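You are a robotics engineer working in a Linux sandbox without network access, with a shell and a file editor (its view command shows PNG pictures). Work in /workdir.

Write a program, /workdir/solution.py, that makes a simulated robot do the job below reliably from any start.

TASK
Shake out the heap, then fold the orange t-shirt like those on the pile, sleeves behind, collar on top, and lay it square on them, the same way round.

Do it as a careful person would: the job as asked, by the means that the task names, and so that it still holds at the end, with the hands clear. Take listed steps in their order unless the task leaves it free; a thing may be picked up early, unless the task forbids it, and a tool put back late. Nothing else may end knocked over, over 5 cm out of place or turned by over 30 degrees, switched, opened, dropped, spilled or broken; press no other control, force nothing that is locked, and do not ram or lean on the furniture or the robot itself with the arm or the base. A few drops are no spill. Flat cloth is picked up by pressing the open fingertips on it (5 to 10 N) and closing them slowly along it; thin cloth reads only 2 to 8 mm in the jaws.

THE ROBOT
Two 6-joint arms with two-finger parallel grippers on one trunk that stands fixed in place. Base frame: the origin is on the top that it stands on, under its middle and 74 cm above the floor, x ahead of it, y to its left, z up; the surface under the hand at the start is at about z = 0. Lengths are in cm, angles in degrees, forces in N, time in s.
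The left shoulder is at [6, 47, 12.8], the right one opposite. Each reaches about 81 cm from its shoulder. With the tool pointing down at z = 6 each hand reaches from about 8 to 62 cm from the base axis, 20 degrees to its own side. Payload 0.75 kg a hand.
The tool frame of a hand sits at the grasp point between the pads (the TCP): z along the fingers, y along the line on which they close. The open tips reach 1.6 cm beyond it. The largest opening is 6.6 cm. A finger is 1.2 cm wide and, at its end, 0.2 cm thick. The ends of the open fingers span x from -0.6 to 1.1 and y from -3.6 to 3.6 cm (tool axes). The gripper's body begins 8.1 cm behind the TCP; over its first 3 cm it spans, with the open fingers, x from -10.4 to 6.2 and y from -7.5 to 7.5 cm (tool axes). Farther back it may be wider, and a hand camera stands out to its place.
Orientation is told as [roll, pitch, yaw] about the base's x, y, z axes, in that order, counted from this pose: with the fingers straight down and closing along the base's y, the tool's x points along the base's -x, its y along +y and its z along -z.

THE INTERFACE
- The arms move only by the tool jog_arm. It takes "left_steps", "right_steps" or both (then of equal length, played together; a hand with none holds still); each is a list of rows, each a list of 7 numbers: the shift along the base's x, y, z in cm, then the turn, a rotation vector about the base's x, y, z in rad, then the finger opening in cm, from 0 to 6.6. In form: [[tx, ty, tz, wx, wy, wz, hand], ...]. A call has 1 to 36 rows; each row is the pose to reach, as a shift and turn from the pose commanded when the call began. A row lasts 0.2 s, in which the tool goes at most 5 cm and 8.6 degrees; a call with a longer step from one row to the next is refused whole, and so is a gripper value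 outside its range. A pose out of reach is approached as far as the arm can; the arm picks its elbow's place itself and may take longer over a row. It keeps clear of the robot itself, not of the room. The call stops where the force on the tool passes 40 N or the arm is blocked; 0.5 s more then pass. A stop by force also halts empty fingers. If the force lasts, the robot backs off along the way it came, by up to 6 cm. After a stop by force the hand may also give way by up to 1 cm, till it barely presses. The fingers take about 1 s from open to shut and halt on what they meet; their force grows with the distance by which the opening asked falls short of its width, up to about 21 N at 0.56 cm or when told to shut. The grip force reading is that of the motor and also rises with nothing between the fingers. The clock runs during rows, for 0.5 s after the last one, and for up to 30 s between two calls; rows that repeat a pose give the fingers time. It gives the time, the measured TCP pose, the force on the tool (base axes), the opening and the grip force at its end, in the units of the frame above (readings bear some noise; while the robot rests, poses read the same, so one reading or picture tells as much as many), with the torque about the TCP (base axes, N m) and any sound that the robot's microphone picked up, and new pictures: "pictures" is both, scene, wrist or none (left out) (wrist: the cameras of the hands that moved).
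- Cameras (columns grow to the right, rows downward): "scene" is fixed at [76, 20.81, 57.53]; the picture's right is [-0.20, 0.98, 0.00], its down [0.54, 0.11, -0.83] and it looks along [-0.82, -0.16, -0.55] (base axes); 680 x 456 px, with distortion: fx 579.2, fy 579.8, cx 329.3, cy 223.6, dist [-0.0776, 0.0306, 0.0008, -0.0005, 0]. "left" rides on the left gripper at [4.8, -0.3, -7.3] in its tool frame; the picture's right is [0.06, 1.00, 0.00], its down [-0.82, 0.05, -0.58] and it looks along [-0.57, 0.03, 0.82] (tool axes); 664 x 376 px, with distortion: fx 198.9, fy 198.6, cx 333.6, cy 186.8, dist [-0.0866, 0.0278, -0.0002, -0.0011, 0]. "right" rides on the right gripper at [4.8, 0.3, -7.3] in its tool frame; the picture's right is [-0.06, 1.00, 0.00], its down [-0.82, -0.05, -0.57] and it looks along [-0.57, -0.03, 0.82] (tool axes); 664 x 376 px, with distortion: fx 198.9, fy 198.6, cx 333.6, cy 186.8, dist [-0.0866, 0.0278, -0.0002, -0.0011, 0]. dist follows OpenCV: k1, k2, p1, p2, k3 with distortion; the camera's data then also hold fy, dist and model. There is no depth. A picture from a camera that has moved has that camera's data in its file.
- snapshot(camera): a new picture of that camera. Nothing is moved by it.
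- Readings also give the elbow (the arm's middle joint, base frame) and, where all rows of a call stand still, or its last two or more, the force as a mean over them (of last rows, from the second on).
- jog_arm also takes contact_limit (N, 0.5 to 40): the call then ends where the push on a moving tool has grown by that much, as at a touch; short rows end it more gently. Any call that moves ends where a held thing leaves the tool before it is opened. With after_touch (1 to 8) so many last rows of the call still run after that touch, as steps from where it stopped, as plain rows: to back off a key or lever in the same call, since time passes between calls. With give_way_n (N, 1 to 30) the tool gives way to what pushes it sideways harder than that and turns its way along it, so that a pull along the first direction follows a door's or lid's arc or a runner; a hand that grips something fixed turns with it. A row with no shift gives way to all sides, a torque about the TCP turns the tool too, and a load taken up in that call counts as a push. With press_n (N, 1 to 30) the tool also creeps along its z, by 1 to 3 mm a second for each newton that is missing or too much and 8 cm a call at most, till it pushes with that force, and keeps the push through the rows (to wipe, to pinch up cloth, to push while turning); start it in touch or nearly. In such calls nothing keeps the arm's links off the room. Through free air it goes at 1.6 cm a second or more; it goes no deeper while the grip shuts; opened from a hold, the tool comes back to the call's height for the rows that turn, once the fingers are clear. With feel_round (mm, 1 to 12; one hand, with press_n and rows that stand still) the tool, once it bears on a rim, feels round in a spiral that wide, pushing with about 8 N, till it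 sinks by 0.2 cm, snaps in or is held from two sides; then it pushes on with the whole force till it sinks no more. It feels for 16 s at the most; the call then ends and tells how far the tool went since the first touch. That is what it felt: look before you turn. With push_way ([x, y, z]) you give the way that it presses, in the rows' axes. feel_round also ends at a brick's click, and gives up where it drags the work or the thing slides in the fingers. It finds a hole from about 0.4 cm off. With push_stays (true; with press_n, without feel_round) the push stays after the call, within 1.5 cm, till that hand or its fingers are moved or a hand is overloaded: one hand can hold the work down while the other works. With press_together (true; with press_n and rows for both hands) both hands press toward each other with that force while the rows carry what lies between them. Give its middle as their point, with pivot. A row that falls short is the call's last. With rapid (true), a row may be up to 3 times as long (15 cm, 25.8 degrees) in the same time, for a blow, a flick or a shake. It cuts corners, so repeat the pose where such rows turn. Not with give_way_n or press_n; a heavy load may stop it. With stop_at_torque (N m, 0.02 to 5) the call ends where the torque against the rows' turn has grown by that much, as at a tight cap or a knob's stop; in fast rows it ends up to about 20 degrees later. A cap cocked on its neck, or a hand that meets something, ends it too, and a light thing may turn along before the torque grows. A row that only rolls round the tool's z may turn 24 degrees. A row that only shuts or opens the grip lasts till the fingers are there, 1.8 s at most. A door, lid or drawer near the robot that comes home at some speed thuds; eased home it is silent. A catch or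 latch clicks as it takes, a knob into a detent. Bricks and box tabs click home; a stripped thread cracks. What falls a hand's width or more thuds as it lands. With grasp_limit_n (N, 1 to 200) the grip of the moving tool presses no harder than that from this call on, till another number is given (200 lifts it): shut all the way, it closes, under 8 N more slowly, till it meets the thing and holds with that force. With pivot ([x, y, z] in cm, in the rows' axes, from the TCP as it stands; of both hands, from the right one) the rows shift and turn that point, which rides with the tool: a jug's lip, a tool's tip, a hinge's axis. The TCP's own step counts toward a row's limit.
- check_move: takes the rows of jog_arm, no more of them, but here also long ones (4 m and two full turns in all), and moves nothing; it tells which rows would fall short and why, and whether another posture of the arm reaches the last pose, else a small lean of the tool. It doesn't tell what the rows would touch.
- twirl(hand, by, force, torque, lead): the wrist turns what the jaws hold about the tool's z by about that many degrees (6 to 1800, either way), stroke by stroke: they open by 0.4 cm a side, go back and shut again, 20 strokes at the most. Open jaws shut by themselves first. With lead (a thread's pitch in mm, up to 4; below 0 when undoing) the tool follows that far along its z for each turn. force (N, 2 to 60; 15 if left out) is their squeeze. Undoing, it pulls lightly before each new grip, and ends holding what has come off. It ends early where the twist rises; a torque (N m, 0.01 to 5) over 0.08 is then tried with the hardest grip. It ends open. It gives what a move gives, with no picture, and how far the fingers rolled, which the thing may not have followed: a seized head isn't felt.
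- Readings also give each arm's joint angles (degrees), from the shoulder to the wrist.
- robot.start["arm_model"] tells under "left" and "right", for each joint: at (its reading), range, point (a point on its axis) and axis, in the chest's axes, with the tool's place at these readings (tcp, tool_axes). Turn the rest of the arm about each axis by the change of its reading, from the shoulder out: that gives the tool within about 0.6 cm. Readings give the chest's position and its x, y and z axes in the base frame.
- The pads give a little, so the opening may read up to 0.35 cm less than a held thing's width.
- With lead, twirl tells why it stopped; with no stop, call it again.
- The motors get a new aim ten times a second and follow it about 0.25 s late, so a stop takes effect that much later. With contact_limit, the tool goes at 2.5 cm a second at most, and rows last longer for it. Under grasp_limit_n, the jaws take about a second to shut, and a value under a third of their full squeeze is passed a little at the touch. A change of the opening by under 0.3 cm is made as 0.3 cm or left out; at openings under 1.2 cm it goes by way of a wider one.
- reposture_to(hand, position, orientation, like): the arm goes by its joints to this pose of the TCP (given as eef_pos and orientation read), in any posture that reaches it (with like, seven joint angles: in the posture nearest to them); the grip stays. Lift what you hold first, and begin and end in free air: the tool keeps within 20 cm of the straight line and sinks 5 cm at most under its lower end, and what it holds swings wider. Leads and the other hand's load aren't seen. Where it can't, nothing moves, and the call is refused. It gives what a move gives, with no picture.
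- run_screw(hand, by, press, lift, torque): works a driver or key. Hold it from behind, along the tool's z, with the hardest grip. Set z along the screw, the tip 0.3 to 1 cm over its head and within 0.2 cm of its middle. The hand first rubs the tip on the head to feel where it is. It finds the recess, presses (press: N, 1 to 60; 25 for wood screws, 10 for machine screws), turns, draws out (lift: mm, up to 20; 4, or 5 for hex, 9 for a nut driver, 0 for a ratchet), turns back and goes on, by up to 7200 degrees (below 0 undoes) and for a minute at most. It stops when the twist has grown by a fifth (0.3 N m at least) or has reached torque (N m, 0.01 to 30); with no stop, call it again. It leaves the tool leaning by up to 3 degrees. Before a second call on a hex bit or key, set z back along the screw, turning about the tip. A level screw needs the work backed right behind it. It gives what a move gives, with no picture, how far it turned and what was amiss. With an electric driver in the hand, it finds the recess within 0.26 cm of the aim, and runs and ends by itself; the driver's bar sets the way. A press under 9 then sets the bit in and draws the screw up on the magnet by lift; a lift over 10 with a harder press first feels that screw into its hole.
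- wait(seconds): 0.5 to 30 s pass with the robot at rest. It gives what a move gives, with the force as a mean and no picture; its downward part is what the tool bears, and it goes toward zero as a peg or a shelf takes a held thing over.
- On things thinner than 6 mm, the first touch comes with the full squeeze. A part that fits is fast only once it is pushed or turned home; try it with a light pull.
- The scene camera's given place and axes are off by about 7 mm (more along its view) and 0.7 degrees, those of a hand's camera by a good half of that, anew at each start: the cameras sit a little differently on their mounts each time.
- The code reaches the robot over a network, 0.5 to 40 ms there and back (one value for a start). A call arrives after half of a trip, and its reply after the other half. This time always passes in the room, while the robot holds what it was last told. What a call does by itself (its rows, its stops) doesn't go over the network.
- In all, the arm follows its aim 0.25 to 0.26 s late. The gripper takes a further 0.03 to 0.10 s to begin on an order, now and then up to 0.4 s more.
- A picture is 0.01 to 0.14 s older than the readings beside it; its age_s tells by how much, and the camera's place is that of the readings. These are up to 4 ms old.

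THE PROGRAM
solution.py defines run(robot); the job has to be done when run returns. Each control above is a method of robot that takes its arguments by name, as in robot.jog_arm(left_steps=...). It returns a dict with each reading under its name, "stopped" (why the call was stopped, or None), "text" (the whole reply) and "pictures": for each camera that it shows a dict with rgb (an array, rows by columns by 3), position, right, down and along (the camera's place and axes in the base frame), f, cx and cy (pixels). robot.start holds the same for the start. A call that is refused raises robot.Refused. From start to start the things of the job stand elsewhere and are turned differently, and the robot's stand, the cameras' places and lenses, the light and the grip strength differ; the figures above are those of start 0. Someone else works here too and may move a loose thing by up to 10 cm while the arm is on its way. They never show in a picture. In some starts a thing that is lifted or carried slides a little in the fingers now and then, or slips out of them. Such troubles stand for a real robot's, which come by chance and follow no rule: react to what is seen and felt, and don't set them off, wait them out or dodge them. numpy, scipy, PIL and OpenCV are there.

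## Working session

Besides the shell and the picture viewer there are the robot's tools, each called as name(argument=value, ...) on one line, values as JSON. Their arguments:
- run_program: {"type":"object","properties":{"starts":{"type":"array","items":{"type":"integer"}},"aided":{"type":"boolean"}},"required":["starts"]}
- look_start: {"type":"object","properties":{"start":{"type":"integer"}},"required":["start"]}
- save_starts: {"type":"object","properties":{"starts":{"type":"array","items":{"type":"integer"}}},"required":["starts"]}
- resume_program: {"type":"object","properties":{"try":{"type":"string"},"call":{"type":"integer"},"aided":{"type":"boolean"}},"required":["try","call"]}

Start 0 reads:
t: 0.0
left_eef_pos: [30.77, 28.38, 32.65]
left_orientation: [0.5, 0.6, -0.1]
left_ft_force: [-0.4, 0.1, 0.4]
left_torque: [0.01, -0.02, 0.0]
left_gripper_width: 6.61
left_finger_force: 0.1
left_joint angles: [37.0, -6.1, 0.0, 77.9, 0.0, 109.0, 36.9]
left_elbow: [8.22, 45.3, 43.29]
right_eef_pos: [34.74, -6.21, 23.54]
right_orientation: [-0.8, 0.5, 0.2]
right_ft_force: [0.1, 1.0, 1.4]
right_torque: [0.01, -0.01, 0.0]
right_gripper_width: 6.61
right_finger_force: 0.1
right_joint angles: [54.8, 33.8, 0.0, 38.6, 0.0, 108.6, 54.6]
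right_elbow: [18.49, -29.3, 34.42]
chest position: [-0.0, 0.01, 12.82]
chest axes: [[1.0, -0.0002, 0.0], [0.0002, 1.0, 0.0], [0.0, 0.0, 1.0]]
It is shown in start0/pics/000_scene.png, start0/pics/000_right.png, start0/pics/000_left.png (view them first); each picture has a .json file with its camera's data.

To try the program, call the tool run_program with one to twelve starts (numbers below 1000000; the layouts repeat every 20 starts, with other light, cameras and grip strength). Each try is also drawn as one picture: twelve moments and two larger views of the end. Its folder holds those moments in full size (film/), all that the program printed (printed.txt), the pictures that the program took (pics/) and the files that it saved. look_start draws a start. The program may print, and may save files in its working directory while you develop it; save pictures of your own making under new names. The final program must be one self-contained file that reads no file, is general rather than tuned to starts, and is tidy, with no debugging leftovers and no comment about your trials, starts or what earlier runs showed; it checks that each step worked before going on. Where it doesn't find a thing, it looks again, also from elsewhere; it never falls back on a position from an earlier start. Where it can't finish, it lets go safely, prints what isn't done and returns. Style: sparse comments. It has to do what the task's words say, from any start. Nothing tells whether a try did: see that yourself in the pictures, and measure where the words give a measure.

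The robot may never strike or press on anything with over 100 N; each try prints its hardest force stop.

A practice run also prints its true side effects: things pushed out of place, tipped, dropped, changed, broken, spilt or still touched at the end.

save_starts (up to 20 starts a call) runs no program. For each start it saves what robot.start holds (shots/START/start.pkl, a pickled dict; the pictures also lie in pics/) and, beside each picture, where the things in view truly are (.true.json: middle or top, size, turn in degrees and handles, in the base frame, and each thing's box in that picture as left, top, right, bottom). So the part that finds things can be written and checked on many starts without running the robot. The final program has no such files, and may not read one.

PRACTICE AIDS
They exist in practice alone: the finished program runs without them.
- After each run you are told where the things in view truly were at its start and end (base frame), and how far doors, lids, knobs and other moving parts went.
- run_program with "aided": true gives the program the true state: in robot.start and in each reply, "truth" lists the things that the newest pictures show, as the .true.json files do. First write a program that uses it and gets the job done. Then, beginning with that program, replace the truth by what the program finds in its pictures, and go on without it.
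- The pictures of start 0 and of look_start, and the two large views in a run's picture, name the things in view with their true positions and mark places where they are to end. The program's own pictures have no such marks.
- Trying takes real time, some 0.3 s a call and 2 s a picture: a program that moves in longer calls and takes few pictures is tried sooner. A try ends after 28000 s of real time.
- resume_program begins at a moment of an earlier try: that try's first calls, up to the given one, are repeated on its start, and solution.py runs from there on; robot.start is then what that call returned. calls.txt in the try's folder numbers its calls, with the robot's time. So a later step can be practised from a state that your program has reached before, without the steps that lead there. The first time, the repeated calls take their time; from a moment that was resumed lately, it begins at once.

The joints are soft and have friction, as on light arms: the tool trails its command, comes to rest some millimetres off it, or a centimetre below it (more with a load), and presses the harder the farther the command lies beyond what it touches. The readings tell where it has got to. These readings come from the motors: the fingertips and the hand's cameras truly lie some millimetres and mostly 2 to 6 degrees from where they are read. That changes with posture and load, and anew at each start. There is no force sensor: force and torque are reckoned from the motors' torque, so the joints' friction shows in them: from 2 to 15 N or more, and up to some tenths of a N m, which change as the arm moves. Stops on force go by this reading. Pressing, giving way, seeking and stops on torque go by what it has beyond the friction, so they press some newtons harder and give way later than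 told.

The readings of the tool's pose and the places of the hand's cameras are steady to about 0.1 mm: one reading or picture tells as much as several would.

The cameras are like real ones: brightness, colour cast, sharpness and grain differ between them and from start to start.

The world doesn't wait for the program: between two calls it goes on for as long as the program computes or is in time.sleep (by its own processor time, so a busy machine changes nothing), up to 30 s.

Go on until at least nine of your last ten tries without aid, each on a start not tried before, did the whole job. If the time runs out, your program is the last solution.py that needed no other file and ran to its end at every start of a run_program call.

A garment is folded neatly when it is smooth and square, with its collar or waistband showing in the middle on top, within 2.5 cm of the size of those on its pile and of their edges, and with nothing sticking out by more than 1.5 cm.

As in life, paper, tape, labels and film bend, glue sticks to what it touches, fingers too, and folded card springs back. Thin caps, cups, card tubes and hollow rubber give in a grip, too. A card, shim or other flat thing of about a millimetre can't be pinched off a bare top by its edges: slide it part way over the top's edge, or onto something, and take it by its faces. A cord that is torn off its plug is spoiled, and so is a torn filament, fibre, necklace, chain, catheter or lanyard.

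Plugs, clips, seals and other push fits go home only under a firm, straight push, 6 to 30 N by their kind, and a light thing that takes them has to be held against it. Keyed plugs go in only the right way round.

```bash
cd /workdir; ls -laR . | head -50; cat start0/pics/*.json; nproc; free -g; python3 -c "import cv2, scipy, numpy; print(cv2.__version__, scipy.__version__, numpy.__version__)"; pip list 2>/dev/null
```

```text
.:
total 16
drwxr-xr-x  4 agent agent 4096 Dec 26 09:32 .
drwxr-xr-x 22 root  root  4096 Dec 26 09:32 ..
drwxr-xr-x  2 agent agent 4096 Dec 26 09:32 pics
drwxr-xr-x  3 agent agent 4096 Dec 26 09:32 start0

./pics:
total 8
drwxr-xr-x 2 agent agent 4096 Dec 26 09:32 .
drwxr-xr-x 4 agent agent 4096 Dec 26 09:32 ..

./start0:
total 12
drwxr-xr-x 3 agent agent 4096 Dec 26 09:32 .
drwxr-xr-x 4 agent agent 4096 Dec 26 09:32 ..
drwxr-xr-x 2 agent agent 4096 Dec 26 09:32 pics

./start0/pics:
total 1052
drwxr-xr-x 2 agent agent   4096 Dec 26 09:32 .
drwxr-xr-x 3 agent agent   4096 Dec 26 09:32 ..
-rw-r--r-- 1 agent agent    275 Jan  1  1970 000_left.json
-rw-r--r-- 1 agent agent 328727 Jan  1  1970 000_left.png
-rw-r--r-- 1 agent agent    277 Jan  1  1970 000_right.json
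-rw-r--r-- 1 agent agent 340566 Jan  1  1970 000_right.png
-rw-r--r-- 1 agent agent    271 Jan  1  1970 000_scene.json
-rw-r--r-- 1 agent agent 378999 Jan  1  1970 000_scene.png
{"position": [26.13, 27.98, 40.08], "right": [-0.0579, 0.9982, 0.0091], "down": [0.8232, 0.0426, 0.5662], "along": [0.5648, 0.0403, -0.8242], "f": 198.9, "cx": 333.6, "cy": 186.8, "fy": 198.6, "dist": [-0.0866, 0.0278, -0.0002, -0.0011, 0], "model": "radial", "age_s": 0.023}{"position": [30.02, -5.84, 30.93], "right": [0.0576, 0.9983, -0.0145], "down": [0.8229, -0.0392, 0.5669], "along": [0.5653, -0.0446, -0.8237], "f": 198.9, "cx": 333.6, "cy": 186.8, "fy": 198.6, "dist": [-0.0866, 0.0278, -0.0002, -0.0011, 0], "model": "radial", "age_s": 0.028}{"position": [76.0, 20.81, 57.53], "right": [-0.1965, 0.9805, 0.0], "down": [0.5409, 0.1084, -0.834], "along": [-0.8178, -0.1639, -0.5517], "f": 579.2, "cx": 329.3, "cy": 223.6, "fy": 579.8, "dist": [-0.0776, 0.0306, 0.0008, -0.0005, 0], "model": "radial", "age_s": 0.07}2
               total        used        free      shared  buff/cache   available
Mem:               3           0           3           0           0           3
Swap:              0           0           0
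4.12.0 1.16.1 2.3.5
```

View /workdir/start0/pics/000_scene.png

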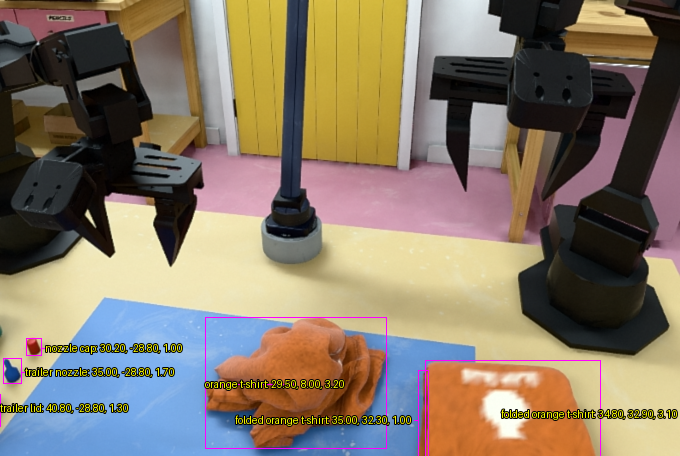

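View /workdir/start0/pics/000_right.png

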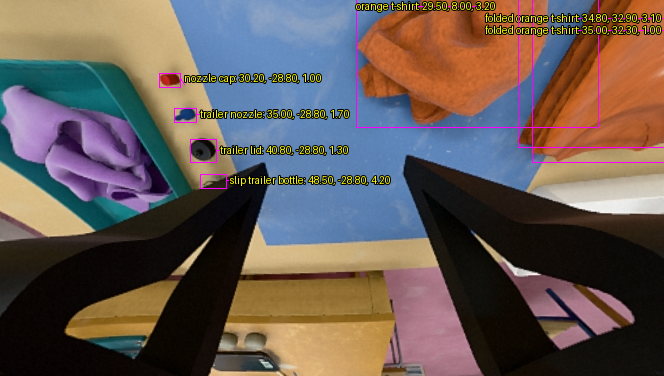

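View /workdir/start0/pics/000_left.png

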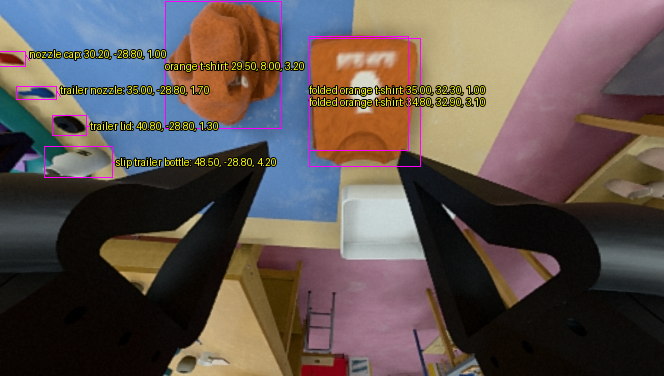

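save_starts(starts=[0,1,2,3,4,5,6,7,8,9,10,11,12,13,14,15,16,17,18,19])

```text
shots/0: start.pkl, pics/000_scene.true.json, pics/000_right.true.json, pics/000_left.true.json
shots/1: start.pkl, pics/000_scene.true.json, pics/000_right.true.json, pics/000_left.true.json
shots/2: start.pkl, pics/000_scene.true.json, pics/000_right.true.json, pics/000_left.true.json
shots/3: start.pkl, pics/000_scene.true.json, pics/000_right.true.json, pics/000_left.true.json
shots/4: start.pkl, pics/000_scene.true.json, pics/000_right.true.json, pics/000_left.true.json
shots/5: start.pkl, pics/000_scene.true.json, pics/000_right.true.json, pics/000_left.true.json
shots/6: start.pkl, pics/000_scene.true.json, pics/000_right.true.json, pics/000_left.true.json
shots/7: start.pkl, pics/000_scene.true.json, pics/000_right.true.json, pics/000_left.true.json
shots/8: start.pkl, pics/000_scene.true.json, pics/000_right.true.json, pics/000_left.true.json
shots/9: start.pkl, pics/000_scene.true.json, pics/000_right.true.json, pics/000_left.true.json
shots/10: start.pkl, pics/000_scene.true.json, pics/000_right.true.json, pics/000_left.true.json
shots/11: start.pkl, pics/000_scene.true.json, pics/000_right.true.json, pics/000_left.true.json
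shots/12: start.pkl, pics/000_scene.true.json, pics/000_right.true.json, pics/000_left.true.json
shots/13: start.pkl, pics/000_scene.true.json, pics/000_right.true.json, pics/000_left.true.json
shots/14: start.pkl, pics/000_scene.true.json, pics/000_right.true.json, pics/000_left.true.json
shots/15: start.pkl, pics/000_scene.true.json, pics/000_right.true.json, pics/000_left.true.json
shots/16: start.pkl, pics/000_scene.true.json, pics/000_right.true.json, pics/000_left.true.json
shots/17: start.pkl, pics/000_scene.true.json, pics/000_right.true.json, pics/000_left.true.json
shots/18: start.pkl, pics/000_scene.true.json, pics/000_right.true.json, pics/000_left.true.json
shots/19: start.pkl, pics/000_scene.true.json, pics/000_right.true.json, pics/000_left.true.json
```

```bash
cd /workdir; ls shots/0 shots/0/pics; cat shots/0/pics/000_scene.true.json; echo; cat shots/0/pics/000_left.true.json; echo; cat shots/0/pics/000_right.true.json; python3 -c "
import pickle
d=pickle.load(open('shots/0/start.pkl','rb'))
for k,v in d.items():
    if k=='pictures':
        for c,p in v.items(): print(c,{a:(b if a!='rgb' else b.shape) for a,b in p.items()})
    else: print(k,':',v)
"
mkdir -p tools v; cat > tools/mont.py <<'E'
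import sys,cv2,numpy as np
def mont(files,cols,out,scale=1.0,labels=None):
    ims=[cv2.imread(f) if isinstance(f,str) else f for f in files]
    ims=[cv2.resize(i,None,fx=scale,fy=scale,interpolation=cv2.INTER_AREA if scale<1 else cv2.INTER_CUBIC) for i in ims]
    h=max(i.shape[0] for i in ims);w=max(i.shape[1] for i in ims)
    rows=(len(ims)+cols-1)//cols
    M=np.zeros((rows*h,cols*w,3),np.uint8)
    for k,i in enumerate(ims):
        r,c=divmod(k,cols);M[r*h:r*h+i.shape[0],c*w:c*w+i.shape[1]]=i
        t=labels[k] if labels else (files[k].split('/')[-1][:-4] if isinstance(files[k],str) else str(k))
        cv2.putText(M,str(t),(c*w+4,r*h+14),0,0.5,(0,0,0),3);cv2.putText(M,str(t),(c*w+4,r*h+14),0,0.5,(255,255,255),1)
    cv2.imwrite(out,M)
if __name__=='__main__':
    mont(sys.argv[4:],int(sys.argv[2]),sys.argv[1],float(sys.argv[3]))
E
python3 -c "
import sys;sys.path.insert(0,'tools')
from mont import mont
for c in ['scene','left','right']:
    mont([f'shots/{i}/pics/000_{c}.png' for i in range(20)],4,f'v/all_{c}.png',0.7,list(range(20)))
"
```

```text
shots/0:
pics
start.pkl

shots/0/pics:
000_left.json
000_left.png
000_left.true.json
000_right.json
000_right.png
000_right.true.json
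000_scene.json
000_scene.png
000_scene.true.json
{"time_s": 0.0, "things": [{"name": "orange t-shirt", "centre": [29.5, 8.0, 3.2], "corners": [[39.3, 5.5, 0.6], [30.6, 17.3, 0.5], [19.9, 13.9, 1.1], [29.0, -3.2, 0.8]], "top_z": 10.9, "own_corners": [[22.5, 7.8, 0.2], [28.6, 7.9, 0.2], [32.5, -1.6, 0.1], [23.8, 16.0, 0.5]], "lies_open": 0.19, "neck": [37.9, 8.2, 0.3], "box": [205, 317, 386, 448]}, {"name": "folded orange t-shirt", "centre": [34.8, 32.9, 3.1], "size": [18.9, 22.9, 2.1], "yaw": -85.0, "tilt": 0, "foot_top_z": [2.1, 4.2], "box": [425, 360, 600, 465]}, {"name": "trailer nozzle", "centre": [35.0, -28.8, 1.7], "size": [1.8, 1.8, 3.4], "yaw": -90.0, "tilt": 0, "foot_top_z": [0.0, 3.4], "box": [3, 358, 21, 383]}, {"name": "folded orange t-shirt", "centre": [35.0, 32.3, 1.0], "size": [18.9, 22.9, 2.1], "yaw": -88.0, "tilt": 0, "foot_top_z": [-0.2, 2.2], "box": [418, 370, 428, 465]}, {"name": "nozzle cap", "centre": [30.2, -28.8, 1.0], "size": [1.5, 1.5, 2.0], "yaw": -90.0, "tilt": 0, "foot_top_z": [0.0, 2.0], "box": [26, 338, 41, 355]}, {"name": "trailer lid", "centre": [40.8, -28.8, 1.3], "size": [3.5, 3.5, 2.5], "yaw": -90.0, "tilt": 0, "foot_top_z": [0.0, 2.5], "box": [-25, 394, 0, 426]}, {"name": "slip trailer bottle", "centre": [48.5, -28.8, 4.2], "size": [5.2, 5.2, 8.4], "yaw": -90.0, "tilt": 0, "foot_top_z": [0.0, 8.4]}]}
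{"time_s": 0.0, "things": [{"name": "orange t-shirt", "centre": [29.5, 8.0, 3.2], "corners": [[39.3, 5.5, 0.6], [30.6, 17.3, 0.5], [19.9, 13.9, 1.1], [29.0, -3.2, 0.8]], "top_z": 10.9, "own_corners": [[22.5, 7.8, 0.2], [28.6, 7.9, 0.2], [32.5, -1.6, 0.1], [23.8, 16.0, 0.5]], "lies_open": 0.19, "neck": [37.9, 8.2, 0.3], "box": [165, 1, 281, 128]}, {"name": "folded orange t-shirt", "centre": [34.8, 32.9, 3.1], "size": [18.9, 22.9, 2.1], "yaw": -85.0, "tilt": 0, "foot_top_z": [2.1, 4.2], "box": [309, 38, 420, 166]}, {"name": "trailer nozzle", "centre": [35.0, -28.8, 1.7], "size": [1.8, 1.8, 3.4], "yaw": -90.0, "tilt": 0, "foot_top_z": [0.0, 3.4], "box": [16, 86, 56, 99]}, {"name": "folded orange t-shirt", "centre": [35.0, 32.3, 1.0], "size": [18.9, 22.9, 2.1], "yaw": -88.0, "tilt": 0, "foot_top_z": [-0.2, 2.2], "box": [309, 36, 408, 150]}, {"name": "nozzle cap", "centre": [30.2, -28.8, 1.0], "size": [1.5, 1.5, 2.0], "yaw": -90.0, "tilt": 0, "foot_top_z": [0.0, 2.0], "box": [-15, 51, 25, 66]}, {"name": "trailer lid", "centre": [40.8, -28.8, 1.3], "size": [3.5, 3.5, 2.5], "yaw": -90.0, "tilt": 0, "foot_top_z": [0.0, 2.5], "box": [52, 115, 86, 135]}, {"name": "slip trailer bottle", "centre": [48.5, -28.8, 4.2], "size": [5.2, 5.2, 8.4], "yaw": -90.0, "tilt": 0, "foot_top_z": [0.0, 8.4], "box": [44, 146, 112, 177]}]}
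{"time_s": 0.0, "things": [{"name": "orange t-shirt", "centre": [29.5, 8.0, 3.2], "corners": [[39.3, 5.5, 0.6], [30.6, 17.3, 0.5], [19.9, 13.9, 1.1], [29.0, -3.2, 0.8]], "top_z": 10.9, "own_corners": [[22.5, 7.8, 0.2], [28.6, 7.9, 0.2], [32.5, -1.6, 0.1], [23.8, 16.0, 0.5]], "lies_open": 0.19, "neck": [37.9, 8.2, 0.3], "box": [356, -127, 598, 127]}, {"name": "folded orange t-shirt", "centre": [34.8, 32.9, 3.1], "size": [18.9, 22.9, 2.1], "yaw": -85.0, "tilt": 0, "foot_top_z": [2.1, 4.2], "box": [532, -564, 1803, 162]}, {"name": "trailer nozzle", "centre": [35.0, -28.8, 1.7], "size": [1.8, 1.8, 3.4], "yaw": -90.0, "tilt": 0, "foot_top_z": [0.0, 3.4], "box": [174, 108, 196, 122]}, {"name": "folded orange t-shirt", "centre": [35.0, 32.3, 1.0], "size": [18.9, 22.9, 2.1], "yaw": -88.0, "tilt": 0, "foot_top_z": [-0.2, 2.2], "box": [518, -276, 1110, 147]}, {"name": "nozzle cap", "centre": [30.2, -28.8, 1.0], "size": [1.5, 1.5, 2.0], "yaw": -90.0, "tilt": 0, "foot_top_z": [0.0, 2.0], "box": [159, 73, 180, 87]}, {"name": "trailer lid", "centre": [40.8, -28.8, 1.3], "size": [3.5, 3.5, 2.5], "yaw": -90.0, "tilt": 0, "foot_top_z": [0.0, 2.5], "box": [190, 139, 216, 162]}, {"name": "slip trailer bottle", "centre": [48.5, -28.8, 4.2], "size": [5.2, 5.2, 8.4], "yaw": -90.0, "tilt": 0, "foot_top_z": [0.0, 8.4], "box": [200, 174, 226, 188]}]}stopped : None
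text : t: 0.0
left_eef_pos: [30.77, 28.38, 32.65]
left_orientation: [0.5, 0.6, -0.1]
left_ft_force: [-0.4, 0.1, 0.4]
left_torque: [0.01, -0.02, 0.0]
left_gripper_width: 6.61
left_finger_force: 0.1
left_joint angles: [37.0, -6.1, 0.0, 77.9, 0.0, 109.0, 36.9]
left_elbow: [8.22, 45.3, 43.29]
right_eef_pos: [34.74, -6.21, 23.54]
right_orientation: [-0.8, 0.5, 0.2]
right_ft_force: [0.1, 1.0, 1.4]
right_torque: [0.01, -0.01, 0.0]
right_gripper_width: 6.61
right_finger_force: 0.1
right_joint angles: [54.8, 33.8, 0.0, 38.6, 0.0, 108.6, 54.6]
right_elbow: [18.49, -29.3, 34.42]
chest position: [-0.0, 0.01, 12.82]
chest axes: [[1.0, -0.0002, 0.0], [0.0002, 1.0, 0.0], [0.0, 0.0, 1.0]]
t : 0.0
left_eef_pos : [30.77, 28.38, 32.65]
left_orientation : [0.5, 0.6, -0.1]
left_ft_force : [-0.4, 0.1, 0.4]
left_torque : [0.01, -0.02, 0.0]
left_gripper_width : 6.61
left_finger_force : 0.1
left_joint angles : [37.0, -6.1, 0.0, 77.9, 0.0, 109.0, 36.9]
left_elbow : [8.22, 45.3, 43.29]
right_eef_pos : [34.74, -6.21, 23.54]
right_orientation : [-0.8, 0.5, 0.2]
right_ft_force : [0.1, 1.0, 1.4]
right_torque : [0.01, -0.01, 0.0]
right_gripper_width : 6.61
right_finger_force : 0.1
right_joint angles : [54.8, 33.8, 0.0, 38.6, 0.0, 108.6, 54.6]
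right_elbow : [18.49, -29.3, 34.42]
chest position : [-0.0, 0.01, 12.82]
chest axes : [[1.0, -0.0002, 0.0], [0.0002, 1.0, 0.0], [0.0, 0.0, 1.0]]
scene {'position': array([76.  , 20.81, 57.53]), 'right': array([-0.1965,  0.9805,  0.    ]), 'down': array([ 0.5409,  0.1084, -0.834 ]), 'along': array([-0.8178, -0.1639, -0.5517]), 'f': 579.2, 'cx': 329.3, 'cy': 223.6, 'fy': 579.8, 'dist': array([-0.0776,  0.0306,  0.0008, -0.0005,  0.    ]), 'model': 'radial', 'age_s': 0.07, 'rgb': (456, 680, 3)}
right {'position': array([30.02, -5.84, 30.93]), 'right': array([ 0.0576,  0.9983, -0.0145]), 'down': array([ 0.8229, -0.0392,  0.5669]), 'along': array([ 0.5653, -0.0446, -0.8237]), 'f': 198.9, 'cx': 333.6, 'cy': 186.8, 'fy': 198.6, 'dist': array([-0.0866,  0.0278, -0.0002, -0.0011,  0.    ]), 'model': 'radial', 'age_s': 0.028, 'rgb': (376, 664, 3)}
left {'position': array([26.13, 27.98, 40.08]), 'right': array([-0.0579,  0.9982,  0.0091]), 'down': array([0.8232, 0.0426, 0.5662]), 'along': array([ 0.5648,  0.0403, -0.8242]), 'f': 198.9, 'cx': 333.6, 'cy': 186.8, 'fy': 198.6, 'dist': array([-0.0866,  0.0278, -0.0002, -0.0011,  0.    ]), 'model': 'radial', 'age_s': 0.023, 'rgb': (376, 664, 3)}
arm_model : {'left': {'at': [36.96, -6.07, 0.0, 77.89, -0.02, 108.95, 36.85], 'range': [[-175.0, 175.0], [-104.0, 70.0], [0.0, 0.0], [2.0, 178.0], [-175.0, 175.0], [-105.0, 126.0], [-175.0, 175.0]], 'point': [[6.0, 47.0, -4.8], [6.0, 47.0, 0.0], [6.0, 47.0, 0.0], [8.2, 45.35, 30.47], [23.38, 33.92, 36.7], [30.97, 28.21, 39.82], [30.86, 28.3, 29.35]], 'axis': [[0.0, 0.0, -1.0], [0.6012, 0.7991, 0.0], [0.0, 0.0, 0.0], [0.6012, 0.7991, 0.0], [-0.7592, 0.5712, -0.3119], [0.6011, 0.7992, 0.0004], [0.0106, -0.0085, 0.9999]], 'slides': [False, False, False, False, False, False, False], 'tcp': [30.77, 28.38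, 19.85], 'tool_axes': [[-1.0, 0.0008, 0.0098], [0.0009, 1.0, 0.0085], [-0.0098, 0.0085, -0.9999]]}, 'right': {'at': [54.83, 33.8, 0.0, 38.58, 0.01, 108.61, 54.62], 'range': [[-175.0, 175.0], [-104.0, 70.0], [0.0, 0.0], [2.0, 178.0], [-175.0, 175.0], [-105.0, 126.0], [-175.0, 175.0]], 'point': [[6.0, -47.0, -4.8], [6.0, -47.0, 0.0], [6.0, -47.0, 0.0], [18.46, -29.31, 21.62], [29.44, -13.73, 27.67], [34.93, -5.94, 30.7], [34.83, -6.08, 20.23]], 'axis': [[0.0, 0.0, 1.0], [-0.8175, 0.576, 0.0], [0.0, 0.0, 0.0], [-0.8175, 0.576, 0.0], [0.5489, 0.7791, 0.3027], [-0.8175, 0.5759, 0.0002], [-0.0102, -0.014, -0.9999]], 'slides': [False, False, False, False, False, False, False], 'tcp': [34.74, -6.22, 10.73], 'tool_axes': [[-1.0, -0.003, 0.0094], [-0.0031, 0.9999, -0.014], [-0.0094, -0.014, -0.9999]]}}
```

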